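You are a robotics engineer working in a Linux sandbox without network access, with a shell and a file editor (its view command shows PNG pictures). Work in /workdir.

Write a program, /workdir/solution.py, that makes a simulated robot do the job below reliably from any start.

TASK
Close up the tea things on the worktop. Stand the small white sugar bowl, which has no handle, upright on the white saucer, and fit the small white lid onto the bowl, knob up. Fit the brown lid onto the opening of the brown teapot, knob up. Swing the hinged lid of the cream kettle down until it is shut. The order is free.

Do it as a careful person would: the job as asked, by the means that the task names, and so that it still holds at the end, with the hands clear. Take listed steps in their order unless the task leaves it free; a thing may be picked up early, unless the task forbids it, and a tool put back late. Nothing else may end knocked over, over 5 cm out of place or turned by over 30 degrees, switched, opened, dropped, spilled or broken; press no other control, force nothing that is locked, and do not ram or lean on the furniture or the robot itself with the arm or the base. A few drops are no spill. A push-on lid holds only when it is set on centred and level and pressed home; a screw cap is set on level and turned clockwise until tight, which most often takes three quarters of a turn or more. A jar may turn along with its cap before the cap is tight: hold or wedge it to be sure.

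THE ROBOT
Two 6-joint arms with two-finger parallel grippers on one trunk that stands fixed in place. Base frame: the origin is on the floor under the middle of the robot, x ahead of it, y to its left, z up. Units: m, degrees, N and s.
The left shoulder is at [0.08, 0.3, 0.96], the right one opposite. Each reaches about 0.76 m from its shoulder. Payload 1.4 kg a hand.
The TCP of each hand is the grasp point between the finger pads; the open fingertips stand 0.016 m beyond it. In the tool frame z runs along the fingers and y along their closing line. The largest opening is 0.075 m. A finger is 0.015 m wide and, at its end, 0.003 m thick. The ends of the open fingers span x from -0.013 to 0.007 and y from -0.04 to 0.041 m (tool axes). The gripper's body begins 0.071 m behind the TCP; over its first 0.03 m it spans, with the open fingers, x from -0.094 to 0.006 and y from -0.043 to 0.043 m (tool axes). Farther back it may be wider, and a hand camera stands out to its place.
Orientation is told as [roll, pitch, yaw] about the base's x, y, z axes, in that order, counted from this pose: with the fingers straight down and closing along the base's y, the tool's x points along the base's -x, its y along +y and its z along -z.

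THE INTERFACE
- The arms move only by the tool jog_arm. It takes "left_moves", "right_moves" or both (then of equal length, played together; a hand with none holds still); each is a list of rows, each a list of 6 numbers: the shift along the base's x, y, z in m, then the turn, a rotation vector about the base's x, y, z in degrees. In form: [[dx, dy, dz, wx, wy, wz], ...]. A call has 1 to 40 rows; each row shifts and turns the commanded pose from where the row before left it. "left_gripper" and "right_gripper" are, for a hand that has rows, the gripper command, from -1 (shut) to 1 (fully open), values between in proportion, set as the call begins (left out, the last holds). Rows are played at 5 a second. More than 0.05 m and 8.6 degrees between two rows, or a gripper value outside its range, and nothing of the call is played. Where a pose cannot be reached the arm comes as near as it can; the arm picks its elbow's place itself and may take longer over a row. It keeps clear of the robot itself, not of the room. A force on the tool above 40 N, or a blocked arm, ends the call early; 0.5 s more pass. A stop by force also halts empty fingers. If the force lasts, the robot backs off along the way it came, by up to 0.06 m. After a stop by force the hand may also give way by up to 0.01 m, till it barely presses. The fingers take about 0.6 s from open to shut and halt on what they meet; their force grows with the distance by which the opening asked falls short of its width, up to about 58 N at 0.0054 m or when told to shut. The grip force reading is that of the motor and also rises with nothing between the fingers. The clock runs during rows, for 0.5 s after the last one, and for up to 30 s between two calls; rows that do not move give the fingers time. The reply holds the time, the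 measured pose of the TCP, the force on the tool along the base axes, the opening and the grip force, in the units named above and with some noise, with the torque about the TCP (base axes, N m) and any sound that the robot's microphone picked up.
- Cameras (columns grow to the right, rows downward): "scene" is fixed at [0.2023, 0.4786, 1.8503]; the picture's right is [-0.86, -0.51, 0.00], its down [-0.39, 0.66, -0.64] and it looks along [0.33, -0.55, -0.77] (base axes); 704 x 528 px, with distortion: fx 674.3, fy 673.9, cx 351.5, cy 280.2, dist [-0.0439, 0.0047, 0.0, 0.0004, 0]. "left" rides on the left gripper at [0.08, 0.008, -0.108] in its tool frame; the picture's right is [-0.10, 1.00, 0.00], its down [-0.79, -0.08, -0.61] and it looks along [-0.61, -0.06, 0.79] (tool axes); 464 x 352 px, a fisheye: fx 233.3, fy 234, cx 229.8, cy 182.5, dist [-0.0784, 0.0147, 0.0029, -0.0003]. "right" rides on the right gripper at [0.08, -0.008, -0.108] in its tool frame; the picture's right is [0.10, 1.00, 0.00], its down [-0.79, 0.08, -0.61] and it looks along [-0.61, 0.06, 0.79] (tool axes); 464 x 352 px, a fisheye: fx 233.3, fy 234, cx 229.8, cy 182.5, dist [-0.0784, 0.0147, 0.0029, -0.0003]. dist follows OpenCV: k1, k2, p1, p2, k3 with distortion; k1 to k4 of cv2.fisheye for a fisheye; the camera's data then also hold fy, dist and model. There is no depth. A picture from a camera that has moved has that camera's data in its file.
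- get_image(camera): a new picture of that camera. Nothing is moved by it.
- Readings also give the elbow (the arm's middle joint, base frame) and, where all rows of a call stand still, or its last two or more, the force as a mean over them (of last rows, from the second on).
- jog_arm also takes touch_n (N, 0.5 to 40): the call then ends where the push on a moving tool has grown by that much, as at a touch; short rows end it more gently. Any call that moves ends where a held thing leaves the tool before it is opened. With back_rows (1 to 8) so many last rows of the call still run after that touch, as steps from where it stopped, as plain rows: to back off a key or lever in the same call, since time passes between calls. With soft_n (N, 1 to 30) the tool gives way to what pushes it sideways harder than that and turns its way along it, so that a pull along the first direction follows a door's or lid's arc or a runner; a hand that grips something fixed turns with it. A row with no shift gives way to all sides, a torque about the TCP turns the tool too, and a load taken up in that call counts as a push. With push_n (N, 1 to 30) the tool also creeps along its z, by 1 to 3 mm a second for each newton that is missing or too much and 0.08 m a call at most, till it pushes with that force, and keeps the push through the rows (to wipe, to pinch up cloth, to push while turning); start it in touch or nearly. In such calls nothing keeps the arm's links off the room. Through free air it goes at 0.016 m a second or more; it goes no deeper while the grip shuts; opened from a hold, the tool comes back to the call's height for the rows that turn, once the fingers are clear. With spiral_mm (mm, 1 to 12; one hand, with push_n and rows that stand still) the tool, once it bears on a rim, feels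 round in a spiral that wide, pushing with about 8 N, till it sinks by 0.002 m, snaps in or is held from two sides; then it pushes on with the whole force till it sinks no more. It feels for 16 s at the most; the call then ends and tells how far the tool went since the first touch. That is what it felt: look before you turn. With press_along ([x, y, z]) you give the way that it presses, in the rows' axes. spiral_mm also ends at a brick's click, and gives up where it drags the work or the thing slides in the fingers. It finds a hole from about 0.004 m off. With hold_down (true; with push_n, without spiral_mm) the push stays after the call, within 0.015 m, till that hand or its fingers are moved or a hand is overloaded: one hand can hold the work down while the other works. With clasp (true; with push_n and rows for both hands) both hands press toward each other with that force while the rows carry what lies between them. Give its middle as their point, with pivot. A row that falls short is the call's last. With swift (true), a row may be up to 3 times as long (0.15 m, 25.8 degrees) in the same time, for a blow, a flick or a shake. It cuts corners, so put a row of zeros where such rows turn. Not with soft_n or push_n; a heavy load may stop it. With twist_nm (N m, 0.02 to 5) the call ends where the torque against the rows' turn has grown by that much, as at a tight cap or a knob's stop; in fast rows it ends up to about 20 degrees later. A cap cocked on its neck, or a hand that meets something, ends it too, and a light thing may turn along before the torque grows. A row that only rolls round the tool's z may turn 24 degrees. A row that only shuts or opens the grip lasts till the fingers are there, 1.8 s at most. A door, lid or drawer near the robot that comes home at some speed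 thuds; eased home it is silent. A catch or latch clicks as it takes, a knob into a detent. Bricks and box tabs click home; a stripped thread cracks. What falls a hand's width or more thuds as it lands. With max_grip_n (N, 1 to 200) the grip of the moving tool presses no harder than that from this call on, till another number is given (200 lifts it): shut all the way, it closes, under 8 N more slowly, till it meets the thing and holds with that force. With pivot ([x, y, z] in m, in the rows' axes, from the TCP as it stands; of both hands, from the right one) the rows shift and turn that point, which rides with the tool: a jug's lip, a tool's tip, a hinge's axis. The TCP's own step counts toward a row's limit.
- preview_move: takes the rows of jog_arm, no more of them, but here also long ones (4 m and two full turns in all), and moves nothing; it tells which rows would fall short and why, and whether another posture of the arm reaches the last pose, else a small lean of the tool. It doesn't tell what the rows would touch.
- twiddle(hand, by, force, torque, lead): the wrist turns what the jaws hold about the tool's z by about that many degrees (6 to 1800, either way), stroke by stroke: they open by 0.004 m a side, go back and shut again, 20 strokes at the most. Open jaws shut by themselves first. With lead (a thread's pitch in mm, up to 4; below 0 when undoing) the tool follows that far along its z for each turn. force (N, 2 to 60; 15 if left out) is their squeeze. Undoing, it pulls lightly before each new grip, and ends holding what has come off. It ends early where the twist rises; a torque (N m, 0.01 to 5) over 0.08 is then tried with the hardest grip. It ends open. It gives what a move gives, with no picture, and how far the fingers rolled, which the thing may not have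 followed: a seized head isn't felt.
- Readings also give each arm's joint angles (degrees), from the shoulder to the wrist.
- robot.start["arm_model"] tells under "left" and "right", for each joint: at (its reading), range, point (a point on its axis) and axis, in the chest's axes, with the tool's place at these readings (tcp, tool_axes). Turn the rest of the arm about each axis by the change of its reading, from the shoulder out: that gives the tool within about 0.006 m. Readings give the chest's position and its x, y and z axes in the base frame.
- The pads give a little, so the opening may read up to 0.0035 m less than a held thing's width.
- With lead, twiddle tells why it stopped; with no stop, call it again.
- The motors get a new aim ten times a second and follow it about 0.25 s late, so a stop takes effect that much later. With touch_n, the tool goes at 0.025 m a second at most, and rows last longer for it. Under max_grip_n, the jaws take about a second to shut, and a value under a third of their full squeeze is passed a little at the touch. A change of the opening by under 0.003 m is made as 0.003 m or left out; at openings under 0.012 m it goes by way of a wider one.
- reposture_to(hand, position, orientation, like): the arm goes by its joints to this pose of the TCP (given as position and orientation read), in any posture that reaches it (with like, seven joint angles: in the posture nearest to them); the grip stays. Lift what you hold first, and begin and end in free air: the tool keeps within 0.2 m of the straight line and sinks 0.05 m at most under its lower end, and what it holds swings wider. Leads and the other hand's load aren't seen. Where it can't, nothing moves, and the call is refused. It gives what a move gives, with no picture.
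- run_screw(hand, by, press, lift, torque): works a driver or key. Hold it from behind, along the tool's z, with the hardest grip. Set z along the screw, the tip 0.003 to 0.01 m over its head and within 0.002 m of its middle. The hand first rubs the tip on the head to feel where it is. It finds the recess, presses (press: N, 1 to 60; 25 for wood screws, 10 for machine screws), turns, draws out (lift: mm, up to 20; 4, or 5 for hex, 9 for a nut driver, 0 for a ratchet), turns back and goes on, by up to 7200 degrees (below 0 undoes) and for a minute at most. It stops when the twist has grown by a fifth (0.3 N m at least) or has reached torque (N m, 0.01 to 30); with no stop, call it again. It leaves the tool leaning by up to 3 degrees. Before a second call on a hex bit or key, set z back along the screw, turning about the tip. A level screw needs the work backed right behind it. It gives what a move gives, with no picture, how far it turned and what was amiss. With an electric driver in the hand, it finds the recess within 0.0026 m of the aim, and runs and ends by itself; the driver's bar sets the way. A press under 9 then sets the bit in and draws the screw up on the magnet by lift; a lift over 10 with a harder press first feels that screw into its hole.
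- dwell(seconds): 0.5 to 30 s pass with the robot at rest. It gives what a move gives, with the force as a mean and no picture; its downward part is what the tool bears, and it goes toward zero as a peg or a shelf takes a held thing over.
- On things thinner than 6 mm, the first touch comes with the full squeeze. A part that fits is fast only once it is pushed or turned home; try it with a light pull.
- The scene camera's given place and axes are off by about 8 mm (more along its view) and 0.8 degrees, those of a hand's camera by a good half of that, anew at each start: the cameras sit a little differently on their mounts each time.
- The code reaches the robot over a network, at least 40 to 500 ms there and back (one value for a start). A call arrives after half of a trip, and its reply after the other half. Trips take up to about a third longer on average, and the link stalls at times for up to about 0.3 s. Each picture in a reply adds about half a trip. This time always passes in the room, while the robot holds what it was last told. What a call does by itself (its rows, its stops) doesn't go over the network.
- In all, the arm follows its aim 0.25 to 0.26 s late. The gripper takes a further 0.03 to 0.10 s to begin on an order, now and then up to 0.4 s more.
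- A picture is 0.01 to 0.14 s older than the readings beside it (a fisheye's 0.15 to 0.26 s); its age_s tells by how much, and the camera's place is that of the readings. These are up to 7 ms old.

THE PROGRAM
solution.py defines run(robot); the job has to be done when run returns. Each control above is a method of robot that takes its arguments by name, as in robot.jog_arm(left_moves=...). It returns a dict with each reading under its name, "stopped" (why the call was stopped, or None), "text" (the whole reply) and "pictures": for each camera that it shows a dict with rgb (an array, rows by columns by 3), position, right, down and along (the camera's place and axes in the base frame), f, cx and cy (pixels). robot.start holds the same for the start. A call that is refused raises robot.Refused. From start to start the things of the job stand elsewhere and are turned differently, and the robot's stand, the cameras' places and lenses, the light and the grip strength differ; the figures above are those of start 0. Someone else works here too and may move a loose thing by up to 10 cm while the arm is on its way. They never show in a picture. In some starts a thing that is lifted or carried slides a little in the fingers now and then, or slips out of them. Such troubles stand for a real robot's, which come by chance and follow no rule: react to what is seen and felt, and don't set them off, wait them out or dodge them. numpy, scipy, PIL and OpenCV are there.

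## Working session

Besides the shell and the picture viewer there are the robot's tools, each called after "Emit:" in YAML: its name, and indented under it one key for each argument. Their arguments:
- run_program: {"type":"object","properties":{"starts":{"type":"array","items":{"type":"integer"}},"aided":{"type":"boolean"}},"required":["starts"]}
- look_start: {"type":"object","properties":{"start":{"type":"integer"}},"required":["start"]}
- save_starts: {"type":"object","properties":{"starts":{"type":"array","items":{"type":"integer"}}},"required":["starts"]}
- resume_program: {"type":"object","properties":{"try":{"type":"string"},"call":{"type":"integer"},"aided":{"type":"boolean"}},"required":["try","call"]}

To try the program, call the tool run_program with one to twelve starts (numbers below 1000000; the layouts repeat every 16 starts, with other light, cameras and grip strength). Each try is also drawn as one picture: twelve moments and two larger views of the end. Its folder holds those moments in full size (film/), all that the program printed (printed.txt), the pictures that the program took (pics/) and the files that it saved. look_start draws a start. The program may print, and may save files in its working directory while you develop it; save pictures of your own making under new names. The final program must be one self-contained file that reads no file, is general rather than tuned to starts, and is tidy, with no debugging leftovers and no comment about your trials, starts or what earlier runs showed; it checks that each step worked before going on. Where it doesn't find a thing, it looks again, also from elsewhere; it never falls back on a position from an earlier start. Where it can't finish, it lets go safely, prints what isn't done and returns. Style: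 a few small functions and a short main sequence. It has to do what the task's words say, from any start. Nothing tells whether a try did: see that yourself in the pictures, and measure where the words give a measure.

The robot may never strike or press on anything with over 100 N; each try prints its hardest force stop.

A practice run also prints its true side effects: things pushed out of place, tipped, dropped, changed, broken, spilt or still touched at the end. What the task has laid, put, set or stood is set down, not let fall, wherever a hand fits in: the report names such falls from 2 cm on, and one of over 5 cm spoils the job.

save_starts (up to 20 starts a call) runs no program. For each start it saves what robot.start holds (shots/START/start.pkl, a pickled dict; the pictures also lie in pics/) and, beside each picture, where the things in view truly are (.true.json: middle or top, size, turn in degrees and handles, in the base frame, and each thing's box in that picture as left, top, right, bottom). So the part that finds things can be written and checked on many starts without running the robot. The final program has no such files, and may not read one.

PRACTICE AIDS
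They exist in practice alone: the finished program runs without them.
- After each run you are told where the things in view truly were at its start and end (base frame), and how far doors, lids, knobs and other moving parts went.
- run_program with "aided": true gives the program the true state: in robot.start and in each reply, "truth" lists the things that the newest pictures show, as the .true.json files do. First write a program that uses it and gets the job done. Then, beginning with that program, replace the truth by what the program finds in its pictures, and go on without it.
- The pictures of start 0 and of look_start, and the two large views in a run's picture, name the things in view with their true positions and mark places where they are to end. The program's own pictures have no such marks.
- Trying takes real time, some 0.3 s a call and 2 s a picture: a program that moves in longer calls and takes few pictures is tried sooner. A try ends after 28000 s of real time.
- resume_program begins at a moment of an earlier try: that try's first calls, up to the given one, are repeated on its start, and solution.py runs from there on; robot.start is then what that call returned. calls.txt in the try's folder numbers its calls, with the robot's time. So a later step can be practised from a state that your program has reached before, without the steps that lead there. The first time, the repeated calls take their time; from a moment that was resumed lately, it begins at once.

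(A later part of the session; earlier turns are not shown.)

```bash
cd /workdir; cat p1_shapes.py p2_see.py
```

```text
"""Close up the tea things: bowl on the saucer, both loose lids on, kettle shut.

All the things are turned bodies, so they are found by fitting their outlines to the edges in
the pictures. One Kalman filter holds their places together with the errors of the cameras and
of the arms' joints, so every picture also tells where the fingers truly are.
Units are metres and radians; poses are 4 x 4 matrices.
"""
import itertools

import cv2
import numpy as np
from scipy.spatial.transform import Rotation
from scipy.special import expit

DEG = np.pi / 180
UP = np.array([0.0, 0.0, 1.0])
SIDES = ("left", "right")
BOWL, SAUCER, WHITE_LID = "sugar bowl", "saucer", "white lid"
TEAPOT, BROWN_LID, KETTLE, KETTLE_LID = "teapot", "brown lid", "kettle", "kettle lid"
FINGERS = "fingers"
CLEAREST_FIRST = (SAUCER, BOWL, WHITE_LID, TEAPOT, BROWN_LID, KETTLE, KETTLE_LID)


def millimetres(*numbers, per_point=2):
    return np.reshape(numbers, (-1, per_point)) / 1000


# (radius, height) from the middle of the foot, up the outside and back to the axis.
PROFILE = {
    KETTLE: millimetres(0, 0, 77, 0, 78.5, 18, 78.3, 30, 75, 60, 70.2, 100, 58.8, 195, 55, 195,
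                        70, 40, 0, 40),
    TEAPOT: millimetres(0, 0, 45.7, 0, 46.7, 5, 52.9, 11.3, 61.7, 28.7, 66.5, 38.5, 70.3, 58, 66.2, 80,
                        62.9, 90, 57.9, 100.6, 50.3, 107, 42.7, 111.2, 41.6, 115.5, 38.5, 116, 38, 107,
                        60, 60, 0, 10),
    SAUCER: millimetres(0, 0, 36, 0, 44, 6, 67.9, 14.4, 66.5, 17.3, 38, 6.5, 0, 6.5),
    BOWL: millimetres(0, 0, 28.5, 0, 29.8, 4.8, 38.7, 16.6, 43.4, 24.8, 44.6, 34.3, 42.6, 45.4,
                      38.7, 57.6, 39.4, 63, 38.5, 65, 35.3, 65, 35.5, 58, 41, 34, 25, 6, 0, 6),
    WHITE_LID: millimetres(0, 0, 32, 0, 32.4, 7, 39, 8, 39, 10, 24.7, 15.7, 6, 19.7, 4.7, 23.6, 6, 26,
                           9.3, 30, 9.3, 33.3, 7, 36, 0, 36),
    BROWN_LID: millimetres(0, 0, 35, 0, 35, 6, 43, 6.5, 43, 8.5, 26.6, 17.3, 6.3, 23.3, 4.7, 27.6, 6, 30,
                           9, 34, 9, 37.3, 7, 40, 0, 40),
    KETTLE_LID: millimetres(0, -5, 54, -5, 59, -2, 59, 1, 40, 5.5, 0, 8),
}
RADIUS = {name: profile[:, 0].max() for name, profile in PROFILE.items()}
COLOUR = {KETTLE: "cream", TEAPOT: "brown", SAUCER: "white", BOWL: "white", WHITE_LID: "white",
          BROWN_LID: "brown", KETTLE_LID: "dark", FINGERS: "dark"}
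# How well an outline of each colour must match before it counts as found.
CONVINCING = {"white": 0.42, "brown": 0.33, "cream": 0.25, "dark": 0.25}
WORKTOP_HEIGHT = 0.91
WORKTOP_TILES = [(x, y, WORKTOP_HEIGHT)
                 for x in np.arange(0.38, 0.82, 0.13) for y in np.arange(-0.5, 0.35, 0.13)]
HINGE_RADIUS, HINGE_HEIGHT, KETTLE_LID_FRONT = 0.0626, 0.199, -0.042
# What each loose thing goes on, and how high its foot then is over that thing's foot.
SEAT = {BROWN_LID: (TEAPOT, 0.1097), BOWL: (SAUCER, 0.0065), WHITE_LID: (BOWL, 0.0575)}
# Where it is pinched, as (radius, height), and the point between the pads that goes there.
PINCH = {BROWN_LID: (0, 0.0356), BOWL: (0.0373, 0.055), WHITE_LID: (0, 0.0316)}
WEIGHT = {BROWN_LID: 1.0, BOWL: 1.5, WHITE_LID: 0.7}
KETTLE_KNOB = np.array([-0.012, 0, 0.0226])
PAD = np.array([0, 0, 0.009])
FULL_OPENING = 0.075
HOVER = 0.035
REST = {"left": (0.24, 0.50, 1.08), "right": (0.30, -0.31, 1.10)}
OVERVIEWS = {"left": [(0.33, 0.20, 1.10), (0.30, 0.08, 1.16), (0.36, 0.30, 1.16)],
             "right": [(0.33, -0.24, 1.10), (0.30, -0.12, 1.16), (0.36, -0.31, 1.16)]}

# Edge of the shut +y finger as its own camera sees it, in the tool frame: from the root along
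# the pad to the tip and back along the outside.
FINGER = millimetres(-46, 2, -32, -17.3, 0, 0.6, -4.2, 0.1, 15.7, 6.1, 0.2, 15.7, 7.1, 2.5, 15.1,
                     7, 7.2, -11, 7, 16, -38, 7, 27, -64, per_point=3)


def turn(vector):
    return cv2.Rodrigues(np.asarray(vector, float))[0]


def turn_between(start, end):
    """Rotation vector, in the base frame, that takes one pose's axes to the other's."""
    return Rotation.from_matrix(end[:3, :3] @ start[:3, :3].T).as_rotvec()


def frame(place=(0, 0, 0), axes=np.eye(3)):
    pose = np.eye(4)
    pose[:3, :3], pose[:3, 3] = axes, place
    return pose


def inverse(pose):
    return frame(-pose[:3, :3].T @ pose[:3, 3], pose[:3, :3].T)


def apply(pose, points):
    return points @ pose[:3, :3].T + pose[:3, 3]


def unit(vectors):
    return vectors / (np.linalg.norm(vectors, axis=-1, keepdims=True) + 1e-12)


def hand_axes(pitch, yaw, roll=0.0):
    """Tool axes with the fingers pitched forward from straight down, heading along yaw."""
    return turn([0, 0, yaw]) @ turn([0, -pitch, 0]) @ turn([roll, 0, 0]) @ np.diag([-1.0, 1, -1])


def read_pose(reading, side):
    roll, pitch, yaw = np.radians(reading[side + "_orientation"])
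    return frame(reading[side + "_position"], hand_axes(-pitch, yaw, roll))


def picture_pose(picture):
    axes = np.transpose([picture["right"], picture["down"], picture["along"]])
    return frame(picture["position"], Rotation.from_matrix(axes).as_matrix())


def hidden_by(profile, points, eye):
    """Which points a turned body hides from the eye (all in the body's frame)."""
    low, rise = profile[:-1], np.diff(profile, axis=0)
    height = np.where(np.abs(rise[:, 1]) < 1e-6, 1e-6, rise[:, 1])
    sight = eye - points
    radius = low[:, 0] + rise[:, 0] / height * (points[:, 2:] - low[:, 1])
    flare = rise[:, 0] / height * sight[:, 2:]
    a = (sight[:, :2] ** 2).sum(1)[:, None] - flare ** 2
    b = (points[:, :2] * sight[:, :2]).sum(1)[:, None] - radius * flare
    c = (points[:, :2] ** 2).sum(1)[:, None] - radius ** 2
    square = b * b - a * c
    along = (-b + np.multiply.outer([1, -1], np.sqrt(np.abs(square)))) / a
    share = (points[:, 2:] + along * sight[:, 2:] - low[:, 1]) / height
    return ((square > 0) & (along > 1e-3) & (along < 1) & (share >= 0) & (share <= 1)).any((0, 2))


def outline(profile, eye, step):
    """Points, a step apart, on the visible outline of a turned body, and its normals there."""
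    run = np.diff(profile, axis=0)
    normal = unit(run[:, ::-1] * [1, -1])
    reach, bearing = np.hypot(*eye[:2]), np.arctan2(eye[1], eye[0])
    rows = []
    for i, (radius, height) in enumerate(profile[:-1]):
        level = normal[i] @ (radius, height - eye[2])
        if abs(level) < abs(normal[i, 0]) * reach:
            count = max(1, round(np.linalg.norm(run[i]) / step))
            swing = np.arccos(level / (normal[i, 0] * reach))
            rows += [[*(profile[i] + run[i] * (k + 0.5) / count), *normal[i], bearing + sign * swing]
                     for k in range(count) for sign in (1, -1)]
        if i and normal[i - 1] @ run[i] < 0:
            angle = np.arange(0, 2 * np.pi, step / radius)
            sight = np.c_[reach * np.cos(angle) - radius, np.full_like(angle, eye[2] - height)]
            below, above = sight @ normal[i - 1], sight @ normal[i]
            blend = unit(np.outer(abs(above), normal[i - 1]) + np.outer(abs(below), normal[i]))
            rows += [[radius, height, *blend[k], bearing + angle[k]]
                     for k in np.flatnonzero(below * above < 0)]
    radius, height, out, up, angle = np.reshape(rows, (-1, 5)).T
    points = np.c_[radius * np.cos(angle), radius * np.sin(angle), height]
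    normals = np.c_[out * np.cos(angle), out * np.sin(angle), up]
    seen = ~hidden_by(profile, points + 2e-4 * normals, eye)
    return points[seen], normals[seen]


def finger_edges(opening):
    """The two fingers' edges at this opening, in the tool frame."""
    return [(FINGER + [0, opening / 2, 0]) * [1, sign, 1] for sign in (1, -1)]


def finger_outline(opening, eye):
    """Points on the outline of the fingers' front parts, and the normals there."""
    points, normals = [], []
    for sign, edge in zip((1, -1), finger_edges(opening)):
        for start, end in zip(edge[:-2], edge[1:-1]):
            count = int(np.clip(np.linalg.norm(end - start) / 0.002, 2, 10))
            points += [start + (end - start) * (k + 0.5) / count for k in range(count)]
            normals += [sign * unit(np.cross(eye - start, end - start))] * count
    return np.array(points), np.array(normals)


class Arm:
    """Kinematics of one arm, and the pose of its camera on the tool."""

    JOINTS = [0, 1, 3, 4, 5, 6]

    def __init__(self, start, side):
        model, chest = start["arm_model"][side], np.array(start["chest position"])
        self.side = side
        self.rest = np.radians(model["at"])[self.JOINTS]
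        self.low, self.high = np.radians(model["range"])[self.JOINTS].T
        self.points = np.array(model["point"])[self.JOINTS] + chest
        self.axes = unit(np.array(model["axis"])[self.JOINTS])
        self.tool = frame(model["tcp"] + chest,
                          Rotation.from_matrix(np.transpose(model["tool_axes"])).as_matrix())
        self.mount = inverse(read_pose(start, side)) @ picture_pose(start["pictures"][side])

    def read_joints(self, reading):
        return np.radians(reading[self.side + "_joint angles"])[self.JOINTS]

    def links(self, joints):
        poses = [np.eye(4)]
        for point, axis, angle in zip(self.points, self.axes, joints - self.rest):
            axes = turn(axis * angle)
            poses.append(poses[-1] @ frame(point - axes @ point, axes))
        return poses[1:]

    def pose(self, joints):
        return self.links(joints)[-1] @ self.tool

    def slopes(self, joints):
        """How the tool's place and its turn change with each joint, one row for each."""
        links = self.links(joints)
        place = (links[-1] @ self.tool)[:3, 3]
        axes = [link[:3, :3] @ axis for link, axis in zip(links, self.axes)]
        levers = [place - apply(link, point) for link, point in zip(links, self.points)]
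        return np.c_[np.cross(axes, levers), axes]

    def step_toward(self, joints, start, goal, damping=0.005):
        """Change of the joints that takes the tool about from one pose to the other."""
        weight = np.repeat([1, 0.2], 3)
        slope = self.slopes(joints) * weight
        error = np.r_[(goal - start)[:3, 3], turn_between(start, goal)] * weight
        return np.linalg.solve(slope @ slope.T + damping ** 2 * np.eye(6), slope @ error)

    def solve(self, goal):
        """Joints for a pose, elbow up and ranges not considered; None if it is too far."""
        joints = np.radians([0, 25, 90, 40, 90, 0])
        for _ in range(40):
            step = self.step_toward(joints, self.pose(joints), goal)
            joints = joints + step * min(1, 0.3 / (np.abs(step).max() + 1e-12))
            if np.abs(step).max() < 1e-5:
                return joints
        return None

    def heading(self, place):
        return np.arctan2(*(place - self.points[0])[1::-1])

    def reaches(self, goal, elbow=24 * DEG):
        joints = self.solve(goal)
        return (joints is not None and joints[2] > elbow
                and np.all((joints > self.low + 5 * DEG) & (joints < self.high - 5 * DEG)))

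    def pointing_at(self, place, pitch):
        """Pose with the fingers in the arm's own upright plane."""
        return frame(place, hand_axes(pitch, self.heading(place)))

    def least_pitch(self, *places):
        """How far forward the fingers must point to get to all these places, with the elbow
        well bent if that can be."""
        for elbow, pitch in itertools.product(np.radians([24, 18, 12]), np.radians(range(30, 105, 2))):
            if all(self.reaches(self.pointing_at(place, pitch), elbow) for place in places):
                return pitch
        return np.pi


class View:
    """One picture: its lens, its colours and the readings that go with it."""

    def __init__(self, camera, picture, joints=None, opening=None):
        self.camera, self.picture, self.joints, self.opening = camera, picture, joints, opening
        self.pose = picture_pose(picture)
        self.rgb = cv2.GaussianBlur(picture["rgb"].astype(np.float32), (0, 0), 0.6)
        log = np.log(cv2.GaussianBlur(self.rgb, (0, 0), 0.8) + 4)
        self.tone = np.dstack([log.mean(2), log[..., 0] - log[..., 1], log[..., 1] - log[..., 2]])
        rows, columns = np.indices(log.shape[:2])
        height, width = rows.shape
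        self.clear = np.zeros(rows.shape, np.float32)
        self.clear[4:-4, 4:-4] = 1
        if camera in SIDES:
            self.clear *= np.hypot(columns - width / 2, rows - height / 2) < width / 2
            self.clear *= rows < 0.74 * height
        self.unmasked = self.clear.copy()
        self.likeness = {}

    def pixels(self, points):
        """Where points given in the camera's frame show in the picture."""
        lens, k = self.picture, self.picture["dist"]
        off_axis = np.hypot(points[..., 0], points[..., 1]) + 1e-9
        angle = np.arctan2(off_axis, points[..., 2])
        if lens["model"] == "fisheye":
            radius, terms = np.minimum(angle, 1.5), [k[3], k[2], k[1], k[0], 1]
        else:
            radius, terms = np.tan(np.minimum(angle, 1.0)), [k[4], k[1], k[0], 1]
        scale = radius * np.polyval(terms, radius ** 2) / off_axis
        return points[..., :2] * scale[..., None] * [lens["f"], lens["fy"]] + [lens["cx"], lens["cy"]]

    def pixels_and_normals(self, points, normals):
        """Pixels of outline points given in the camera's frame, and the outward directions."""
        pixels = self.pixels(points)
        along = unit(self.pixels(points + 1e-3 * np.cross(normals, points)) - pixels)
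        return pixels, along[..., ::-1] * [-1, 1]

    @staticmethod
    def sample(image, pixels):
        grid = pixels.reshape(-1, pixels.shape[-2], 2).astype(np.float32)
        values = cv2.remap(image, grid[..., 0], grid[..., 1], cv2.INTER_LINEAR)
        return values.reshape(pixels.shape[:-1] + image.shape[2:])

    def mask_fingers(self, tool_in_camera):
        for edge in finger_edges(self.opening):
            corners = [self.pixels(apply(tool_in_camera, edge)).round().astype(np.int32)]
            cv2.fillPoly(self.clear, corners, 0)
            cv2.polylines(self.clear, corners, True, 0, 9)

    def rate_colours(self, wood):
        """How much each pixel looks like each material, judged against the worktop's wood."""
        light, red, _ = np.moveaxis(self.tone - wood, 2, 0)
        self.likeness = {
            "white": expit((-red - 0.06) / 0.02) * expit((light + 0.45) / 0.12),
            "cream": expit((-red - 0.04) / 0.02),
            "brown": expit((red + 0.02) / 0.02) * expit((-light - 0.15) / 0.06),
            "dark": expit((-red - 0.02) / 0.02) * expit((-light - 0.3) / 0.08),
        }

    def visible(self, name, pixels):
        return self.sample(self.unmasked if name == FINGERS else self.clear, pixels)

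    def rate_outline(self, name, pixels, normals, gap):
        """Share of an outline with the right colour just inside and another just outside."""
        inside, outside = pixels - gap * normals, pixels + gap * normals
        change = (self.sample(self.tone, inside) - self.sample(self.tone, outside)) * [1, 3, 2]
< truncated lines 314-374 >
..., UP), tool[:3, 1], UP]))
        pads[:3, :3] = Rotation.from_matrix(pads[:3, :3]).as_matrix()
        self.held[name] = side, inverse(tool) @ pads, inverse(pads) @ self.pose(name)
        self.assume(name, np.zeros(5), [0.002, 0.002, 0.002, 3 * DEG, 3 * DEG])

    def loosen(self, key, deviation):
        self.spread[self.slots[key], self.slots[key]] += np.square(deviation)

    def value(self, key, state=None):
        return (self.state if state is None else state)[self.slots[key]]

    def things(self):
        return [name for name in CLEAREST_FIRST if name in self.known]

    def true_pose(self, side, joints, pose, state=None):
        """Where something on the tool truly is that is read to be at this pose."""
        arm = self.arms[side]
        offsets = self.value(side + " joints", state)
        return arm.pose(joints + offsets) @ inverse(arm.pose(joints)) @ pose

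    def pose(self, name, state=None):
        """A thing's pose in the base frame, or in the tool frame while it is held."""
        value = self.value(name, state)
        if name == KETTLE_LID:
            return self.kettle_lid_pose(*value, state)
        pose = frame(value[:3], turn([*value[3:], 0]))
        return self.held[name][1] @ pose @ self.held[name][2] if name in self.held else pose

    def kettle_lid_pose(self, bearing, angle, state=None):
        hinge = frame(axes=turn(bearing * UP)) @ frame([HINGE_RADIUS, 0, HINGE_HEIGHT], turn([0, angle, 0]))
        return self.pose(KETTLE, state) @ hinge @ frame([-HINGE_RADIUS, 0, 0])

    def place(self, name):
        return self.pose(name)[:3, 3]

    def seat(self, name):
        """Where a loose thing's foot belongs."""
        base, height = SEAT[name]
        return apply(self.pose(base), height * UP)

    def in_camera(self, view, names, state):
        """Poses in the camera's frame of things, of the fingers or of the "base"."""
        error = self.value(view.camera, state)
        from_given = inverse(frame(error[:3], turn(error[3:])))
        from_tool, given = None, view.pose
        if view.camera in SIDES:
            from_tool = from_given @ inverse(self.arms[view.camera].mount)
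            given = self.true_pose(view.camera, view.joints, given, state)
        from_base = from_given @ inverse(given)
        parents = {FINGERS: from_tool, "base": from_base}
        return [parents[name] if name in parents else
                (from_tool if name in self.held else from_base) @ self.pose(name, state)
                for name in names]

    def slopes(self, function, view, name, state):
        """Derivatives of something that depends on how a thing lies before a camera."""
        now = function(state)
        slope = np.zeros((len(now), len(state)))
        keys = {view.camera, view.camera + " joints", name, KETTLE if name == KETTLE_LID else name}
        for i in np.concatenate([self.slots[key] for key in keys if key in self.slots]):
            slope[:, i] = (function(state + 1e-6 * (np.arange(len(state)) == i)) - now) / 1e-6
        return slope

    def outline(self, view, name, state, coarse=False):
        """Points and normals of a thing's outline in its own frame, and its pose to the camera."""
        pose, = self.in_camera(view, [name], state)
        eye = inverse(pose)[:3, 3]
        if name == FINGERS:
            return *finger_outline(view.opening, eye), pose
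        step = RADIUS[name] / 9 if coarse else max(0.0015, 0.008 * np.linalg.norm(eye))
        points, normals = outline(PROFILE[name], eye, step)
        keep = points[:, 0] > (KETTLE_LID_FRONT if name == KETTLE_LID else -1)
        return points[keep], normals[keep], pose

    def marks(self, view, name, state):
        """Outline points of a thing (own frame) that the picture should show, their pixels and
        normals, and the share of the whole outline that they are."""
        points, normals, pose = self.outline(view, name, state)
        points_seen = apply(pose, points)
        pixels, normals = view.pixels_and_normals(points_seen, normals @ pose[:3, :3].T)
        seen = view.visible(name, pixels) > 0.99
        others = [other for other in self.things() if other != name and self.in_sight(view, other)]
        for other, there in zip(others, self.in_camera(view, others, state)):
            back = inverse(there)
            seen &= ~hidden_by(PROFILE[other], apply(back, points_seen), back[:3, 3])
        return points[seen], pixels[seen], normals[seen], seen.mean()

    def in_sight(self, view, name):
        return name not in self.held or self.held[name][0] == view.camera

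    def support(self, view, name, state):
        """Share of a thing's visible outline that lies on edges of the picture."""
        points, pixels, normals, share = self.marks(view, name, state)
        if len(points) < 12:
            return 0.0
        offset, weight = view.find_edges(pixels, normals, 2)
        return np.mean(np.sqrt(weight) * np.exp(-(offset / 1.2) ** 2)) * min(1, share / 0.4)

    def fit(self, view, name, state):
        """State and spread once a thing's outline is drawn onto the edges near it."""
        prior = np.linalg.inv(self.spread)
        for reach in (4, 3, 2, 2):
            points, pixels, normals, _ = self.marks(view, name, state)
            if len(points) < 12:
                return self.state, self.spread

            def seen(trial):
                return apply(self.in_camera(view, [name], trial)[0], points)

            offset, weight = view.find_edges(pixels, normals, reach)
            slope = self.slopes(lambda trial: (view.pixels(seen(trial)) * normals).sum(1), view, name, state)
            # Neighbouring points err together, and the whole outline may look a little swollen.
            weight *= 100 / (20 + len(points))
            swell = np.hypot(0.3, 3e-4 * view.picture["f"] / np.linalg.norm(seen(state).mean(0)))
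            step = np.zeros_like(state)
            for _ in range(5):
                robust = weight / (1 + ((offset - slope @ step) / (reach / 3)) ** 2)
                trust = np.diag(robust) - np.outer(robust, robust) / (robust.sum() + swell ** -2)
                spread = np.linalg.inv(prior + slope.T @ trust @ slope)
                step = spread @ (slope.T @ trust @ offset + prior @ (self.state - state))
            state = state + step
        return state, (spread + spread.T) / 2

    def spot(self, view, name):
        """Rating and state where a thing's outline best matches, within the uncertainty."""
        points, normals, pose = self.outline(view, name, self.state, coarse=True)
        middle, points, normals = points.mean(0), apply(pose, points), normals @ pose[:3, :3].T
        slope = self.slopes(lambda state: apply(self.in_camera(view, [name], state)[0], middle),
                            view, name, self.state)
        spread = slope @ self.spread @ slope.T
        gap = max(2.5, 0.002 * view.picture["f"] / np.linalg.norm(points.mean(0)))
        pixels, normals = view.pixels_and_normals(points, normals)
        if view.visible(name, pixels).mean() < 0.2:
            return 0.0, self.state
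        # Sideways steps come first, so that the last axis only changes the apparent size.
        sight = unit(points.mean(0))
        across = unit(np.cross(sight, [0, 1, 0]))
        basis = np.transpose([across, np.cross(sight, across), sight])
        axes = (basis @ np.linalg.cholesky(basis.T @ spread @ basis + 1e-9 * np.eye(3))).T
        counts = [int(3 * np.abs(view.pixels(points + axis) - pixels).max() / gap + 0.5) for axis in axes]
        grid = np.stack(np.meshgrid(*(np.linspace(-3, 3, 2 * n + 1) * (n > 0) for n in counts)), -1)
        grid = grid[np.linalg.norm(grid, axis=-1) < 3.5]
        merit = np.concatenate([view.rate_outline(name, view.pixels(points + part[:, None]), normals, gap)
                                for part in np.array_split(grid @ axes, len(grid) // 5000 + 1)])
        best = np.argmax(merit - 0.004 * (grid ** 2).sum(1))
        return merit[best], self.state + self.spread @ slope.T @ np.linalg.solve(spread, grid[best] @ axes)

    def match(self, view, name, state):
        """Fit from a rough match: its quality (0 to 1), the new state and the new spread."""
        state, spread = self.fit(view, name, state)
        change = state - self.state
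        surprise = change @ np.linalg.solve(self.spread, change)
        self.surprise = surprise
        return self.support(view, name, state) * (surprise < 40), state, spread

    def track(self, view, name):
        """Correct the estimate if the thing shows about where it is expected."""
        rating, state = self.spot(view, name)
        quality, state, spread = self.match(view, name, state) if rating > 0.25 else (0, None, None)
        self.note = (rating, quality)
        if name in self.held and quality < 0.75:
            slid = self.match_slid(view, name)
            self.slid = slid[0]
            if slid[0] > quality + 0.05:
                quality, state, spread = slid
        if quality > 0.4:
            self.state, self.spread = state, spread
        return quality > 0.4

    def match_slid(self, view, name):
        """The best match of a held thing that may have slid or swung in the fingers."""
        before, value, rough, found = (self.state.copy(), self.spread.copy()), self.value(name), [], []
        deviation = [0.003, 0.002, 0.004, 4 * DEG, 4 * DEG]
        for swing in itertools.product(np.radians([-7, 0, 7]), np.radians([-21, -14, -7, 0, 7, 14, 21])):
            self.assume(name, value + [0, 0, 0, *swing], deviation)
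            rough.append(self.spot(view, name))
        for _, state in sorted(rough, key=lambda item: -item[0])[:5]:
            self.assume(name, self.value(name, state), deviation)
            found.append(self.match(view, name, self.state))
        self.state, self.spread = before
        return max(found, key=lambda match: match[0])

    def search(self, view, name, places, leeway):
        """Find a thing anew, standing near one of these places."""
        before = self.state.copy(), self.spread.copy()
        rough = []
        for place in places:
            self.assume_standing(name, place, leeway)
            rating, state = self.spot(view, name)
            if rating > 0.35 and self.has_room(name, self.value(name, state)):
                rough.append((rating, place, state))
        found = []
        for rating, place, state in sorted(rough, key=lambda item: -item[0])[:4]:
            self.assume_standing(name, place, leeway)
            found.append((rating, *self.match(view, name, state)))
        self.note = [(round(f[0], 2), round(f[1], 2), self.value(name, f[2])[:2]) for f in found]
        return self.adopt(name, found, before)

    def search_kettle_lid(self, views):
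        """Find the bearing and the angle of the kettle's lid; one picture would leave a doubt."""
        before, rough, found = (self.state.copy(), self.spread.copy()), [], []

        def rate(view):
            points, normals, pose = self.outline(view, KETTLE_LID, self.state, coarse=True)
            pixels, normals = view.pixels_and_normals(apply(pose, points), normals @ pose[:3, :3].T)
            return view.rate_outline(KETTLE_LID, pixels, normals, 3)

        def best_two(numbers):
            return np.mean(sorted(numbers)[-2:])

        for guess in itertools.product(np.radians(range(0, 360, 10)), np.radians([2, 20, 40, 60, 70, 80, 90])):
            self.state[self.slots[KETTLE_LID]] = guess
            rough.append((best_two(map(rate, views)), guess))
        for _, guess in sorted(rough, reverse=True)[:4]:
            self.state, self.spread = before[0].copy(), before[1].copy()
            self.assume(KETTLE_LID, guess, [5 * DEG, 5 * DEG])
            for view in views:
                self.track(view, KETTLE_LID)
            quality = best_two(self.support(view, KETTLE_LID, self.state) for view in views)
            found.append((best_two(map(rate, views)), quality, self.state, self.spread))
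        self.note = [(round(f[0], 2), round(f[1], 2), self.value(KETTLE_LID, f[2]) / DEG) for f in found]
        return self.adopt(KETTLE_LID, found, before)

    def adopt(self, name, found, before):
        """Take the best of several matches, if it is good enough."""
        rating, quality, *after = max(found, key=lambda match: match[0] * match[1], default=(0, 0))
        good = rating * quality > CONVINCING[COLOUR[name]]
        self.state, self.spread = after if good else before
        (self.known.add if good else self.known.discard)(name)
        return good

    def observe(self, view):
        """Correct the estimate from all known things; returns those that were seen."""
        seen, self.notes = set(), {}
        for name in self.things():
            if self.in_sight(view, name):
                if name != KETTLE_LID:
                    self.loosen(name, [5e-4] * 3 + [DEG] * 2 if name in self.held else [2e-4] * 2 + [0] * 3)
                self.note = self.slid = None
                if self.track(view, name):
                    seen.add(name)
                self.notes[name] = self.note and (*self.note, self.slid)
        return seen

    def has_room(self, name, place):
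        """Whether a thing could stand here without being inside another."""
        stacked = {other for upper, (lower, _) in SEAT.items() if name in (upper, lower) for other in (upper, lower)}
        return all(np.linalg.norm(self.place(other)[:2] - place[:2]) > RADIUS[name] + RADIUS[other] - 0.02
                   or (abs(self.place(other)[2] - place[2]) > 0.002 and (other in stacked or name == SAUCER or other == SAUCER))
                   for other in self.known - {name, KETTLE_LID} - set(self.held))

    def prepare(self, view):
        """Let the joints' errors drift with their travel, and rate the picture's colours."""
        if view.camera in SIDES:
            travel = np.linalg.norm(view.joints - self.last_joints.get(view.camera, view.joints))
            self.loosen(view.camera + " joints", 0.002 * travel + 0.02 * DEG)
            self.last_joints[view.camera] = view.joints
        if view.camera not in self.wood:
            grid = np.stack(np.meshgrid(np.arange(0.36, 0.7, 0.01), np.arange(-0.4, 0.3, 0.01),
                                        WORKTOP_HEIGHT), -1).reshape(-1, 3)
            pixels = view.pixels(apply(self.in_camera(view, ["base"], self.state)[0], grid))
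            tones = view.sample(view.tone, pixels[view.sample(view.clear, pixels) > 0.99])
            warmth = tones[:, 1] + tones[:, 2]
            self.wood[view.camera] = np.median(tones[warmth > np.percentile(warmth, 35)], 0)
        view.rate_colours(self.wood[view.camera])
        if view.camera in SIDES:
            if view.camera not in self.aligned and view.opening > 0.03 and self.track(view, FINGERS):
                self.aligned.add(view.camera)
            view.mask_fingers(self.in_camera(view, [FINGERS], self.state)[0])
```

```bash
cd /workdir; cat p3_hand.py dev.py
```

```text
STILL = [[0.0] * 6]


class Setback(Exception):
    """A step did not go as planned."""


class Hand:
    """Moves one arm to true poses, allowing for the errors and the lag of its joints."""

    FRICTION = np.radians([0.2, 0.35, 0.45, 0.35, 0.1, 0.1])
    STIFFNESS = np.array([75, 75, 75, 10, 10, 10])

    def __init__(self, robot, world, side):
        self.robot, self.world, self.side, self.arm = robot, world, side, world.arms[side]
        self.reading, self.lag, self.clicked = robot.start, np.zeros(6), False
        self.aim = read_pose(self.reading, side)
        self.aimed_joints = self.joints
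        self.goal, self.offsets = self.pose(), np.zeros(6)

    @property
    def joints(self):
        return self.arm.read_joints(self.reading)

    @property
    def opening(self):
        return self.reading[self.side + "_gripper_width"]

    @property
    def load(self):
        """Name of the thing that this hand is taken to hold, if any."""
        return next((name for name, hold in self.world.held.items() if hold[0] == self.side), None)

    def pose(self):
        return self.world.true_pose(self.side, self.joints, read_pose(self.reading, self.side))

    def view(self):
        picture = self.robot.get_image(camera=self.side)["pictures"][self.side]
        return View(self.side, picture, self.joints, self.opening)

    def jog(self, rows, **options):
        """Play rows of jog_arm; tells whether they were played to the end."""
        for first in range(0, len(rows), 40):
            self.reading = self.robot.jog_arm(**{self.side + "_moves": rows[first:first + 40]}, **options)
            self.clicked |= "click" in self.reading["text"]
            if self.reading["stopped"] or "out of reach" in self.reading["text"]:
                self.aim, self.aimed_joints = read_pose(self.reading, self.side), self.joints
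                return False
        return True

    def grip(self, opening):
        self.jog(STILL * 4, **{self.side + "_gripper": 2 * opening / FULL_OPENING - 1})

    def rows_to(self, joints, step):
        """Rows that take the commanded pose in a straight line to that of these joints.

        No joint turns fast, since the soft arm would go on moving long after its motors.
        """
        joints = np.clip(joints, self.arm.low + DEG, self.arm.high - DEG)
        aim = self.arm.pose(joints)
        shift, turning = (aim - self.aim)[:3, 3], turn_between(self.aim, aim)
        angle = max(np.linalg.norm(turning), np.abs(joints - self.aimed_joints).max())
        count = int(max(np.linalg.norm(shift), angle / 4) / step) + 1
        self.aim, self.aimed_joints = aim, joints
        return [(np.r_[shift, np.degrees(turning)] / count).tolist()] * count

    def lead(self, joints, force):
        """How far the soft joints must be led ahead for the tool to bear an upward force."""
        return force * self.arm.slopes(joints)[:, 2] / self.STIFFNESS

    def move(self, goals, step, lag=None):
        """Go through true poses in straight lines, so far in each row."""
        solutions = [self.arm.solve(goal) for goal in goals]
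        if any(joints is None for joints in solutions):
            raise Setback("out of reach")
        self.goal, self.offsets = goals[-1], self.world.value(self.side + " joints")
        rows, before = [], self.joints + self.offsets
        for joints in solutions:
            expected = self.FRICTION * np.tanh((joints - before) / DEG) + self.lead(joints, WEIGHT.get(self.load, 0))
            self.lag, before = expected if lag is None else lag, joints
            rows += self.rows_to(joints - self.offsets + self.lag, step)
        if not self.jog(rows + STILL * 3):
            raise Setback(self.reading["stopped"] or "out of reach")

    def travel(self, *goals, step=0.025):
        self.move(goals, step)

    def nudge(self, goal):
        """A short, slow move that makes up for how far the last one fell short."""
        now = self.arm.pose(self.joints + self.offsets) @ inverse(self.arm.pose(self.joints))
        short = self.arm.step_toward(self.joints, now @ read_pose(self.reading, self.side), self.goal, 0.02)
        self.move([goal], 0.005, np.clip(self.lag + 0.8 * short, -3 * DEG, 3 * DEG))

    def press_down(self, joints, force):
        """Bear down for a moment from this posture, and come back to it."""
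        lead = self.lead(joints, -force)
        shares = np.r_[np.linspace(0, 1, 11), 1, 1, 1, np.linspace(1, 0, 9)]
        if not self.jog([row for share in shares for row in self.rows_to(joints + share * lead, 0.033)]):
            self.jog(self.rows_to(joints, 0.01))


# ---- development hooks (not part of the final program) ----
import pickle, traceback, time, sys
np.set_printoptions(precision=1, suppress=True, linewidth=200)
_TN = {'sugar bowl': BOWL, 'saucer': SAUCER, 'sugar bowl lid': WHITE_LID, 'teapot lid': BROWN_LID, 'teapot': TEAPOT}
_HALF = {BOWL: .0323, SAUCER: .0087, WHITE_LID: .018, BROWN_LID: .020, TEAPOT: .059}
_LOG, _MOVES, _F, _S = [], [], open('trace.txt', 'w'), {'n': 0, 'truth': [], 'pics': 0, 'T': {}}
def _say(*a): print(*a, file=_F, flush=True)
def _who():
    return '<'.join([f.name for f in traceback.extract_stack()[::-1] if f.filename.endswith('solution.py') and not f.name.startswith(('_', '<')) and f.name not in ('jog', 'move', 'run', 'view', 'look', 'close_in', 'unmoved', 'keep_in_sight', 'put_on', 'shut_kettle')][:2])
def _foot(t):
    n = _TN[t['name']]; p = np.array(t['centre']) - _HALF[n] * UP
    return p + (.003 * turn(t['yaw'] * DEG * UP)[:, 0] if n == TEAPOT else 0)
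class _Robot:
    def __init__(self, robot): self.r, self.start, self.Refused = robot, robot.start, robot.Refused
    def __getattr__(self, name):
        def _call(**k):
            r = getattr(self.r, name)(**k); _S['n'] += 1
            if name == 'get_image':
                _S['truth'] = r.get('truth', []); _S['pics'] += 1
                for t in _S['truth']:
                    if t['name'] in _TN:
                        n = _TN[t['name']]; o = _S['T'].get(n); _S['T'][n] = t
                        if o and n not in _S['W'].held and (np.linalg.norm(np.subtract(o['centre'], t['centre'])) > .006 or abs(o['tilt'] - t['tilt']) > 6): _say('   TRUE-MOVED', n, o['centre'], '->', t['centre'], 'tilt', t['tilt'])
            elif name != 'preview_move':
                s = 'left' if 'left_moves' in k else 'right' if 'right_moves' in k else k.get('hand', 'left'); extra = [l for l in r['text'].split('\n') if not l.startswith(('left_', 'right_', 'chest', 'time_s', 'left joints', 'right joints', 'stops so far'))]
                _say(f"#{_S['n']} t{r['time_s']:.0f} {s[0]} {_who()} p", (np.array(r[s + '_position']) * 1000).round().astype(int), 'o', np.array(r[s + '_orientation']).round().astype(int), f"w{r[s + '_gripper_width'] * 1000:.1f}", r['stopped'] or '', *extra)
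            return r
        return _call
def _rel(W, n, P):
    T = _S['T']; b = SEAT[n][0]
    return [n, 'to seat', (P[:3, 3] - W.seat(n)) * 1000, 'tilt', P[:2, 2] / DEG,
            *(['TRUE', ((_foot(T[n]) - _foot(T[b]) - SEAT[n][1] * UP) * 1000).round().astype(int), T[n]['tilt']] if n in T and b in T else [])]
_look = Workplace.look
def _look2(self, hand=None):
    _S['W'] = W = self.world; before = dict(state0=W.state.copy(), spread0=W.spread.copy()); view = _look(self, hand)
    _say(f"   look{len(_LOG)} {view.camera[0]}", *[f"{n[:3] if n != KETTLE_LID else 'kl'}{'+' if n in view.seen else '-'}{v[0] * 100:.0f},{v[1] * 100:.0f}" + (f">{v[2] * 100:.0f}" if v[2] is not None else '') for n, v in W.notes.items() if v and v[0]],
         *([f'klid {W.value(KETTLE_LID) / DEG}', [t['now'] for t in _S['truth'] if t['name'] == 'kettle lid']] if 'kettle' in _who() else []), *([f'miss {(hand.pose() - hand.goal)[:3, 3] * 1000}'] if hand else []))
    for n in W.held:
        if hand and W.held[n][0] == hand.side: _say('      held', *_rel(W, n, hand.pose() @ W.pose(n)), 'inhand', W.value(n)[:3] * 1000, W.value(n)[3:] / DEG)
    _LOG.append(dict(camera=view.camera, picture=view.picture, joints=view.joints, opening=view.opening, state=W.state.copy(), spread=W.spread.copy(), known=set(W.known), held=dict(W.held), seen=view.seen, truth=_S['truth'], who=_who(), wood=dict(W.wood), **before))
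    return view
Workplace.look = _look2
for _n in ('search', 'search_kettle_lid'):
    def _wrap(f):
        def _g(self, view, *a):
            r = f(self, view, *a); _say('   SEARCH', *((view.camera, a[0]) if a else ('kettle lid',)), r, [(float(a), float(b), (c * (1000 if abs(c).max() < 2 else 1)).round().astype(int).tolist()) for a, b, c in self.note]); return r
        return _g
    setattr(World, _n, _wrap(getattr(World, _n)))
_move = Hand.move
def _move2(self, goals, step, lag=None):
    q0 = self.joints; _move(self, goals, step, lag)
    _MOVES.append(dict(side=self.side, q0=q0, q=self.joints, cmd=self.arm.solve(goals[-1]) - self.offsets + self.lag, lag=self.lag, step=step, n=len(goals), held=[n for n in self.world.held if self.world.held[n][0] == self.side], who=_who()))
Hand.move = _move2
_letgo = let_go
def let_go(shop, hand, name):
    _letgo(shop, hand, name); _say('   LEFT', *_rel(shop.world, name, shop.world.pose(name)))
_survey = Workplace.survey
def _survey2(self, *a):
    _survey(self, *a); W = self.world; _say('   SURVEYED done:', [n for n in (KETTLE_LID, *SEAT) if is_done(W, n)], 'unknown:', set(PROFILE) - W.known)
Workplace.survey = _survey2
_init = Setback.__init__
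def _init2(self, *a): _say('!! SETBACK', *a, _who()); _init(self, *a)
Setback.__init__ = _init2
_run = run
def run(robot):
    t0 = time.process_time()
    try: _run(_Robot(robot))
    except Exception: _say(traceback.format_exc()); print(traceback.format_exc()[-300:])
    for n in SEAT: _say('FINAL', *_rel(_S['W'], n, _S['W'].pose(n)))
    pickle.dump((robot.start, _LOG), open('log.pkl', 'wb')); pickle.dump(_MOVES, open('moves.pkl', 'wb')); print('pics', _S['pics'], 'cpu', round(time.process_time() - t0))
```

```bash
cd /workdir; cat p4_job.py
```

```text
class Workplace:
    """The two hands and the cameras, and the ways to look for things with them."""

    def __init__(self, robot):
        self.robot, self.homes = robot, {}
        self.world = World({side: Arm(robot.start, side) for side in SIDES})
        self.hands = [Hand(robot, self.world, side) for side in SIDES]

    def look(self, hand=None):
        """Take a picture with a hand's camera, or with the scene's, and learn from it."""
        view = hand.view() if hand else View("scene", self.robot.get_image(camera="scene")["pictures"]["scene"])
        self.world.prepare(view)
        view.seen = self.world.observe(view)
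        return view

    def search(self, view, name, places=WORKTOP_TILES, leeway=0.03):
        """Look for a thing in a picture: on the worktop, and where it is meant to end."""
        if name in SEAT and SEAT[name][0] in self.world.known:
            places = [*places, self.world.seat(name)]
        return self.world.search(view, name, places, leeway)

    def survey(self):
        """Check on everything from above and through the hands' cameras, and find what is lost."""
        world, views = self.world, [self.look()]
        if not world.known:
            views[0].seen = {name for name in CLEAREST_FIRST[:-1] if self.search(views[0], name)}
        for number in range(3):
            for hand in self.hands:
                hand.travel(overview(hand, number))
                views.append(self.look(hand))
                hand.travel(rest(hand))
            world.known &= set().union(*(view.seen for view in views))
            for name in CLEAREST_FIRST[:-1]:
                for view in views[-2:] + views[:1]:
                    if name not in world.known and self.search(view, name):
                        view.seen.add(name)
            if KETTLE in world.known and KETTLE_LID not in world.known and world.search_kettle_lid(views):
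                views[0].seen.add(KETTLE_LID)
            if len(world.known) == len(PROFILE):
                break

    def keep_in_sight(self, hand, name):
        """Look at a thing; if it has been moved, find it again and return False."""
        view = self.look(hand)
        if name in view.seen:
            return True
        x, y, _ = self.world.place(name)
        steps = np.arange(-0.1, 0.11, 0.05)
        nearby = [(x + dx, y + dy, WORKTOP_HEIGHT) for dx in steps for dy in steps]
        if not (self.search(view, name, nearby, 0.012) or self.search(self.look(), name, nearby, 0.012)):
            raise Setback(f"lost sight of the {name}")
        return False


def rest(hand):
    return hand.arm.pointing_at(np.array(REST[hand.side]), 32 * DEG)


def overview(hand, number=0):
    return hand.arm.pointing_at(np.array(OVERVIEWS[hand.side][number]), 32 * DEG)


def raised(pose, height):
    return frame(height * UP) @ pose


def miss(place, goal):
    """Level distance and height of one place from another."""
    gap = place - goal
    return np.hypot(*gap[:2]), gap[2]


def rise(hand):
    """From wherever it starts, take a hand up to its resting place."""
    x, y, z = hand.pose()[:3, 3]
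    if z < 1.0:
        hand.travel(hand.arm.pointing_at(np.array([x - 0.03, y, 1.03]), 20 * DEG))
    hand.travel(rest(hand))


def close_in(hand, goal, point, stages, unmoved):
    """Bring a point of the tool to its goal by stages, looking after every move.

    A stage is a distance still to go and how far the point may be off there, sideways and in
    height. Returns False as soon as the target is seen to have been moved.
    """
    for distance, sideways, upward in stages:
        for _ in range(10):
            hand.nudge(goal(distance))
            if not unmoved():
                return False
            off, high = miss(apply(hand.pose(), point()), apply(goal(distance), point()))
            if off < sideways and abs(high) < upward:
                break
        else:
            if off > 2 * sideways or abs(high) > 2 * upward:
                raise Setback("the hand does not get to its goal")
    return True


def grip_point(world, hand, name, pose):
    """Where to pinch a thing in a pose: a lid's knob, or the freer side of the bowl's rim."""
    radius, height = PINCH[name]
    sideways = turn(hand.arm.heading(world.place(name)) * UP)[:, 1]
    room = [min((np.linalg.norm(world.place(name) + sign * radius * sideways - world.place(other))
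                 for other in world.known & {KETTLE, TEAPOT}), default=1) for sign in (1, -1)]
    radius *= 1 if room[0] > room[1] else -1
    middle = apply(pose, height * UP)
    heading = hand.arm.heading(middle) + np.arcsin(radius / np.hypot(*(middle - hand.arm.points[0])[:2]))
    return middle + radius * turn(heading * UP)[:, 1]


def carrying_pitch(world, hand, name):
    """The least forward pitch of the fingers with which a hand gets a thing to its seat."""
    ends = [grip_point(world, hand, name, pose) for pose in (world.pose(name), frame(world.seat(name)))]
    top = max(end[2] for end in ends) + HOVER
    return hand.arm.least_pitch(*ends, *(np.r_[end[:2], top] for end in ends))


def pick_up(shop, hand, name):
    """Come down on a thing, following it if it is moved, and pinch it."""
    world = shop.world

    def above(height):
        place = grip_point(world, hand, name, world.pose(name)) + height * UP
        return hand.arm.pointing_at(place, pitch) @ frame(-PAD)

    def unmoved():
        return shop.keep_in_sight(hand, name)

    hand.travel(overview(hand))
    hand.grip(0.032 if name == BOWL else 0.045)
    unmoved()
    for _ in range(4):
        pitch = carrying_pitch(world, hand, name)
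        if pitch > 66 * DEG:
            raise Setback(f"the {name} or its place is out of reach")
        entry = above(HOVER) @ frame(-0.035 * UP)
        hand.travel(entry)
        stages = [(0.035, 0.006, 0.01), (0.018, 0.004, 0.006), (0.006, 0.003, 0.006), (0, 0.002, 0.002)]
        if unmoved() and close_in(hand, above, lambda: PAD, stages, unmoved):
            break
        hand.travel(entry)
    else:
        raise Setback(f"the {name} keeps moving")
    hand.grip(0)
    if hand.opening < 0.002:
        raise Setback(f"missed the {name}")
    if world.place(name)[2] < WORKTOP_HEIGHT + 0.003:
        shop.homes[name] = world.place(name)
    world.assume_held(name, hand.side, hand.pose())
    shop.look(hand)


def holding_at(hand, place):
    """Tool pose that has the held thing upright at a place, or as nearly so as the arm can."""
    held = hand.world.pose(hand.load)
    up = held[:3, 2]
    ahead = unit(UP - up[2] * up)
    axes = level = np.array([ahead, np.cross(up, ahead), up])
    for _ in range(3):
        axes = turn(hand.arm.heading(place - axes @ held[:3, 3]) * UP) @ level
    for extra in np.radians(range(12)):
        tipped = turn(-extra * axes[:, 1]) @ axes
        pose = frame(place - tipped @ held[:3, 3], tipped)
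        if hand.arm.reaches(pose, elbow=14 * DEG):
            break
    return pose


def foot(hand):
    """Where the held thing's foot is."""
    return apply(hand.pose(), hand.world.place(hand.load))


def check_hold(hand):
    if hand.opening < 0.002:
        raise Setback("it slipped out of the fingers")


def carry(shop, hand, place):
    """Lift the held thing clear of what lies on its way, and take it over a place."""
    world, name, start = shop.world, hand.load, foot(hand)
    way = np.linspace(start, place, 20)[:, :2]
    tops = [world.place(other)[2] + PROFILE[other][:, 1].max() + 0.022
            for other in world.known - {name, KETTLE, KETTLE_LID}
            if np.linalg.norm(way - world.place(other)[:2], axis=1).min() < RADIUS[name] + RADIUS[other] + 0.01]
    level = max(place[2] + HOVER, *tops, WORKTOP_HEIGHT + 0.045)
    for goal in ([*start[:2], level], [*place[:2], level]):
        hand.travel(holding_at(hand, np.array(goal)), step=0.012)
        check_hold(hand)
        shop.look(hand)


def set_down(shop, hand, name):
    """Take the held thing over its seat and lower it, centring it on the way."""
    world, base = shop.world, SEAT[name][0]

    def above(height):
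        return holding_at(hand, world.seat(name) + height * UP)

    def unmoved():
        check_hold(hand)
        return shop.keep_in_sight(hand, base)

    for _ in range(4):
        carry(shop, hand, world.seat(name))
        stages = [(0.028, 0.003, 0.01), (0.016, 0.0013 if name != BOWL else 0.0025, 0.005)]
        if unmoved() and close_in(hand, above, lambda: world.place(name), stages, unmoved):
            for _ in range(2):
                hand.nudge(above(-0.003))
                unmoved()
                off, high = miss(foot(hand), world.seat(name))
                if high < 0.003:
                    break
            if high < 0.005 and off < 0.006:
                return let_go(shop, hand, name)
    raise Setback("it would not sit")


def put_back(shop, hand, name):
    """Set a held thing down where it was taken from."""
    carry(shop, hand, shop.homes[name])
    for height in (0.015, -0.003):
        hand.nudge(holding_at(hand, shop.homes[name] + height * UP))
        shop.look(hand)
    let_go(shop, hand, name)


def let_go(shop, hand, name):
    """Open the fingers, draw them back and see how the thing has come to rest."""
    place = foot(hand)
    hand.grip(hand.opening + 0.02)
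    shop.world.assume_standing(name, place, 0.003)
    for distance in (0.035, 0.03):
        hand.travel(hand.pose() @ frame(-distance * UP), step=0.008)
        shop.look(hand)


def put_on(shop, name):
    world = shop.world
    hand = min(shop.hands, key=lambda hand: (carrying_pitch(world, hand, name),
                                             np.linalg.norm(hand.arm.points[0] - world.place(name))))
    pick_up(shop, hand, name)
    set_down(shop, hand, name)


def tip_kettle_lid(shop, hand):
    """Sweep the side of the shut fingers along the lid's arc, till it drops onto its catch."""
    world = shop.world

    def beside(angle, gap, back=0.0):
        lid = world.kettle_lid_pose(world.value(KETTLE_LID)[0], angle)
        near = np.sign(lid[:3, 1] @ (hand.arm.points[0] - lid[:3, 3]))
        place = apply(lid, np.array([-0.018, near * (0.046 + back), 0.011 + gap]))
        return hand.arm.pointing_at(place, hand.arm.least_pitch(place))

    for back in (0.14, 0.06):
        hand.travel(beside(world.value(KETTLE_LID)[1], 0.025, back))
        if not shop.look(hand).seen & {KETTLE, KETTLE_LID}:
            raise Setback("the kettle is not where it was")
    hand.grip(0)
    bearing, angle = world.value(KETTLE_LID)
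    hand.travel(beside(angle, 0.025))
    hand.travel(*(beside(part, 0.003) for part in np.linspace(angle, 15 * DEG, 7)), step=0.008)
    hand.travel(beside(15 * DEG, 0.01, 0.06), step=0.015)
    world.assume(KETTLE_LID, [bearing, 3 * DEG], [2 * DEG, 3 * DEG])


def latch_kettle_lid(shop, hand):
    """Take the lid by its knob, so that the fingers cannot slide off, and press till it clicks."""
    world = shop.world

    def at_knob(distance):
        pose = hand.arm.pointing_at(apply(world.pose(KETTLE_LID), KETTLE_KNOB), pitch)
        return raised(pose @ frame(-PAD - distance * UP), min(0.02, distance / 3))

    def unmoved():
        return shop.look(hand)

    pitch = hand.arm.least_pitch(apply(world.pose(KETTLE_LID), KETTLE_KNOB)) - 2 * DEG
    hand.grip(0.05)
    hand.travel(at_knob(0.08))
    if KETTLE_LID not in shop.look(hand).seen:
        raise Setback("the kettle's lid has not come down")
    close_in(hand, at_knob, lambda: PAD, [(0.04, 0.01, 0.01), (0.018, 0.005, 0.005), (0, 0.004, 0.003)], unmoved)
    hand.grip(0)
    joints = hand.joints
    for force in (5, 8, 11, 14, 18, 23, 30):
        if hand.clicked or hand.opening < 0.015:
            break
        hand.press_down(joints, force)
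    hand.grip(0.05)
    hand.travel(at_knob(0.03), at_knob(0.08), step=0.01)
    world.assume(KETTLE_LID, [world.value(KETTLE_LID)[0], 0 if hand.clicked else 2 * DEG],
                 [2 * DEG, (0.3 if hand.clicked else 2) * DEG])
    shop.look(hand)


def shut_kettle(shop):
    hinge_side = turn(shop.world.value(KETTLE_LID)[0] * UP)[:, 0]
    hand = max(shop.hands, key=lambda hand: hinge_side @ hand.arm.points[0])
    hand.clicked = False
    hand.travel(overview(hand))
    if shop.world.value(KETTLE_LID)[1] > 12 * DEG:
        tip_kettle_lid(shop, hand)
    latch_kettle_lid(shop, hand)


def is_done(world, name):
    """Whether the kettle's lid is shut, or a loose thing rests level and centred on its seat."""
    if not can_see(world, name):
        return False
    if name == KETTLE_LID:
        return world.value(name)[1] < 1.2 * DEG
    off, high = miss(world.place(name), world.seat(name))
    tilt = np.arccos(min(1, world.pose(name)[:3, 2] @ world.pose(SEAT[name][0])[:3, 2]))
    return off < (0.012 if name == BOWL else 0.005) and abs(high) < 0.004 and tilt < 4.5 * DEG


def can_see(world, name):
    return {name, KETTLE if name == KETTLE_LID else SEAT[name][0]} <= world.known


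def withdraw(shop):
    """Set down what is still held, and take the hands out of the way."""
    for hand in shop.hands:
        if hand.load and hand.opening > 0.002:
            put_back(shop, hand, hand.load)
        if hand.load:
            shop.world.assume_standing(hand.load, foot(hand), 0.03)
        if miss(hand.pose()[:3, 3], rest(hand)[:3, 3])[0] > 0.03 or hand.pose()[2, 3] < 1.05:
            if hand.opening < 0.03:
                hand.grip(0.03)
            back = hand.pose() @ frame(-0.03 * UP)
            hand.travel(back, raised(back, max(0, 1.06 - back[2, 3])), overview(hand), rest(hand))
            hand.grip(FULL_OPENING)


def run(robot):
    shop = Workplace(robot)
    world, tries = shop.world, {KETTLE_LID: 3, BROWN_LID: 3, BOWL: 3, WHITE_LID: 3}
    for hand in shop.hands:
        rise(hand)
    while True:
        shop.survey()
        to_do = [name for name in tries if not is_done(world, name)]
        ready = [name for name in to_do if tries[name] and can_see(world, name)
                 and not (name == WHITE_LID and BOWL in to_do)]
        if not ready:
            break
        tries[ready[0]] -= 1
        try:
            shut_kettle(shop) if ready[0] == KETTLE_LID else put_on(shop, ready[0])
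        except Setback as reason:
            print(f"{ready[0]}: {reason}")
            withdraw(shop)
            world.known.discard(ready[0])
        withdraw(shop)
    print("Not done: " + ", ".join(to_do) if to_do else "All done.")
```

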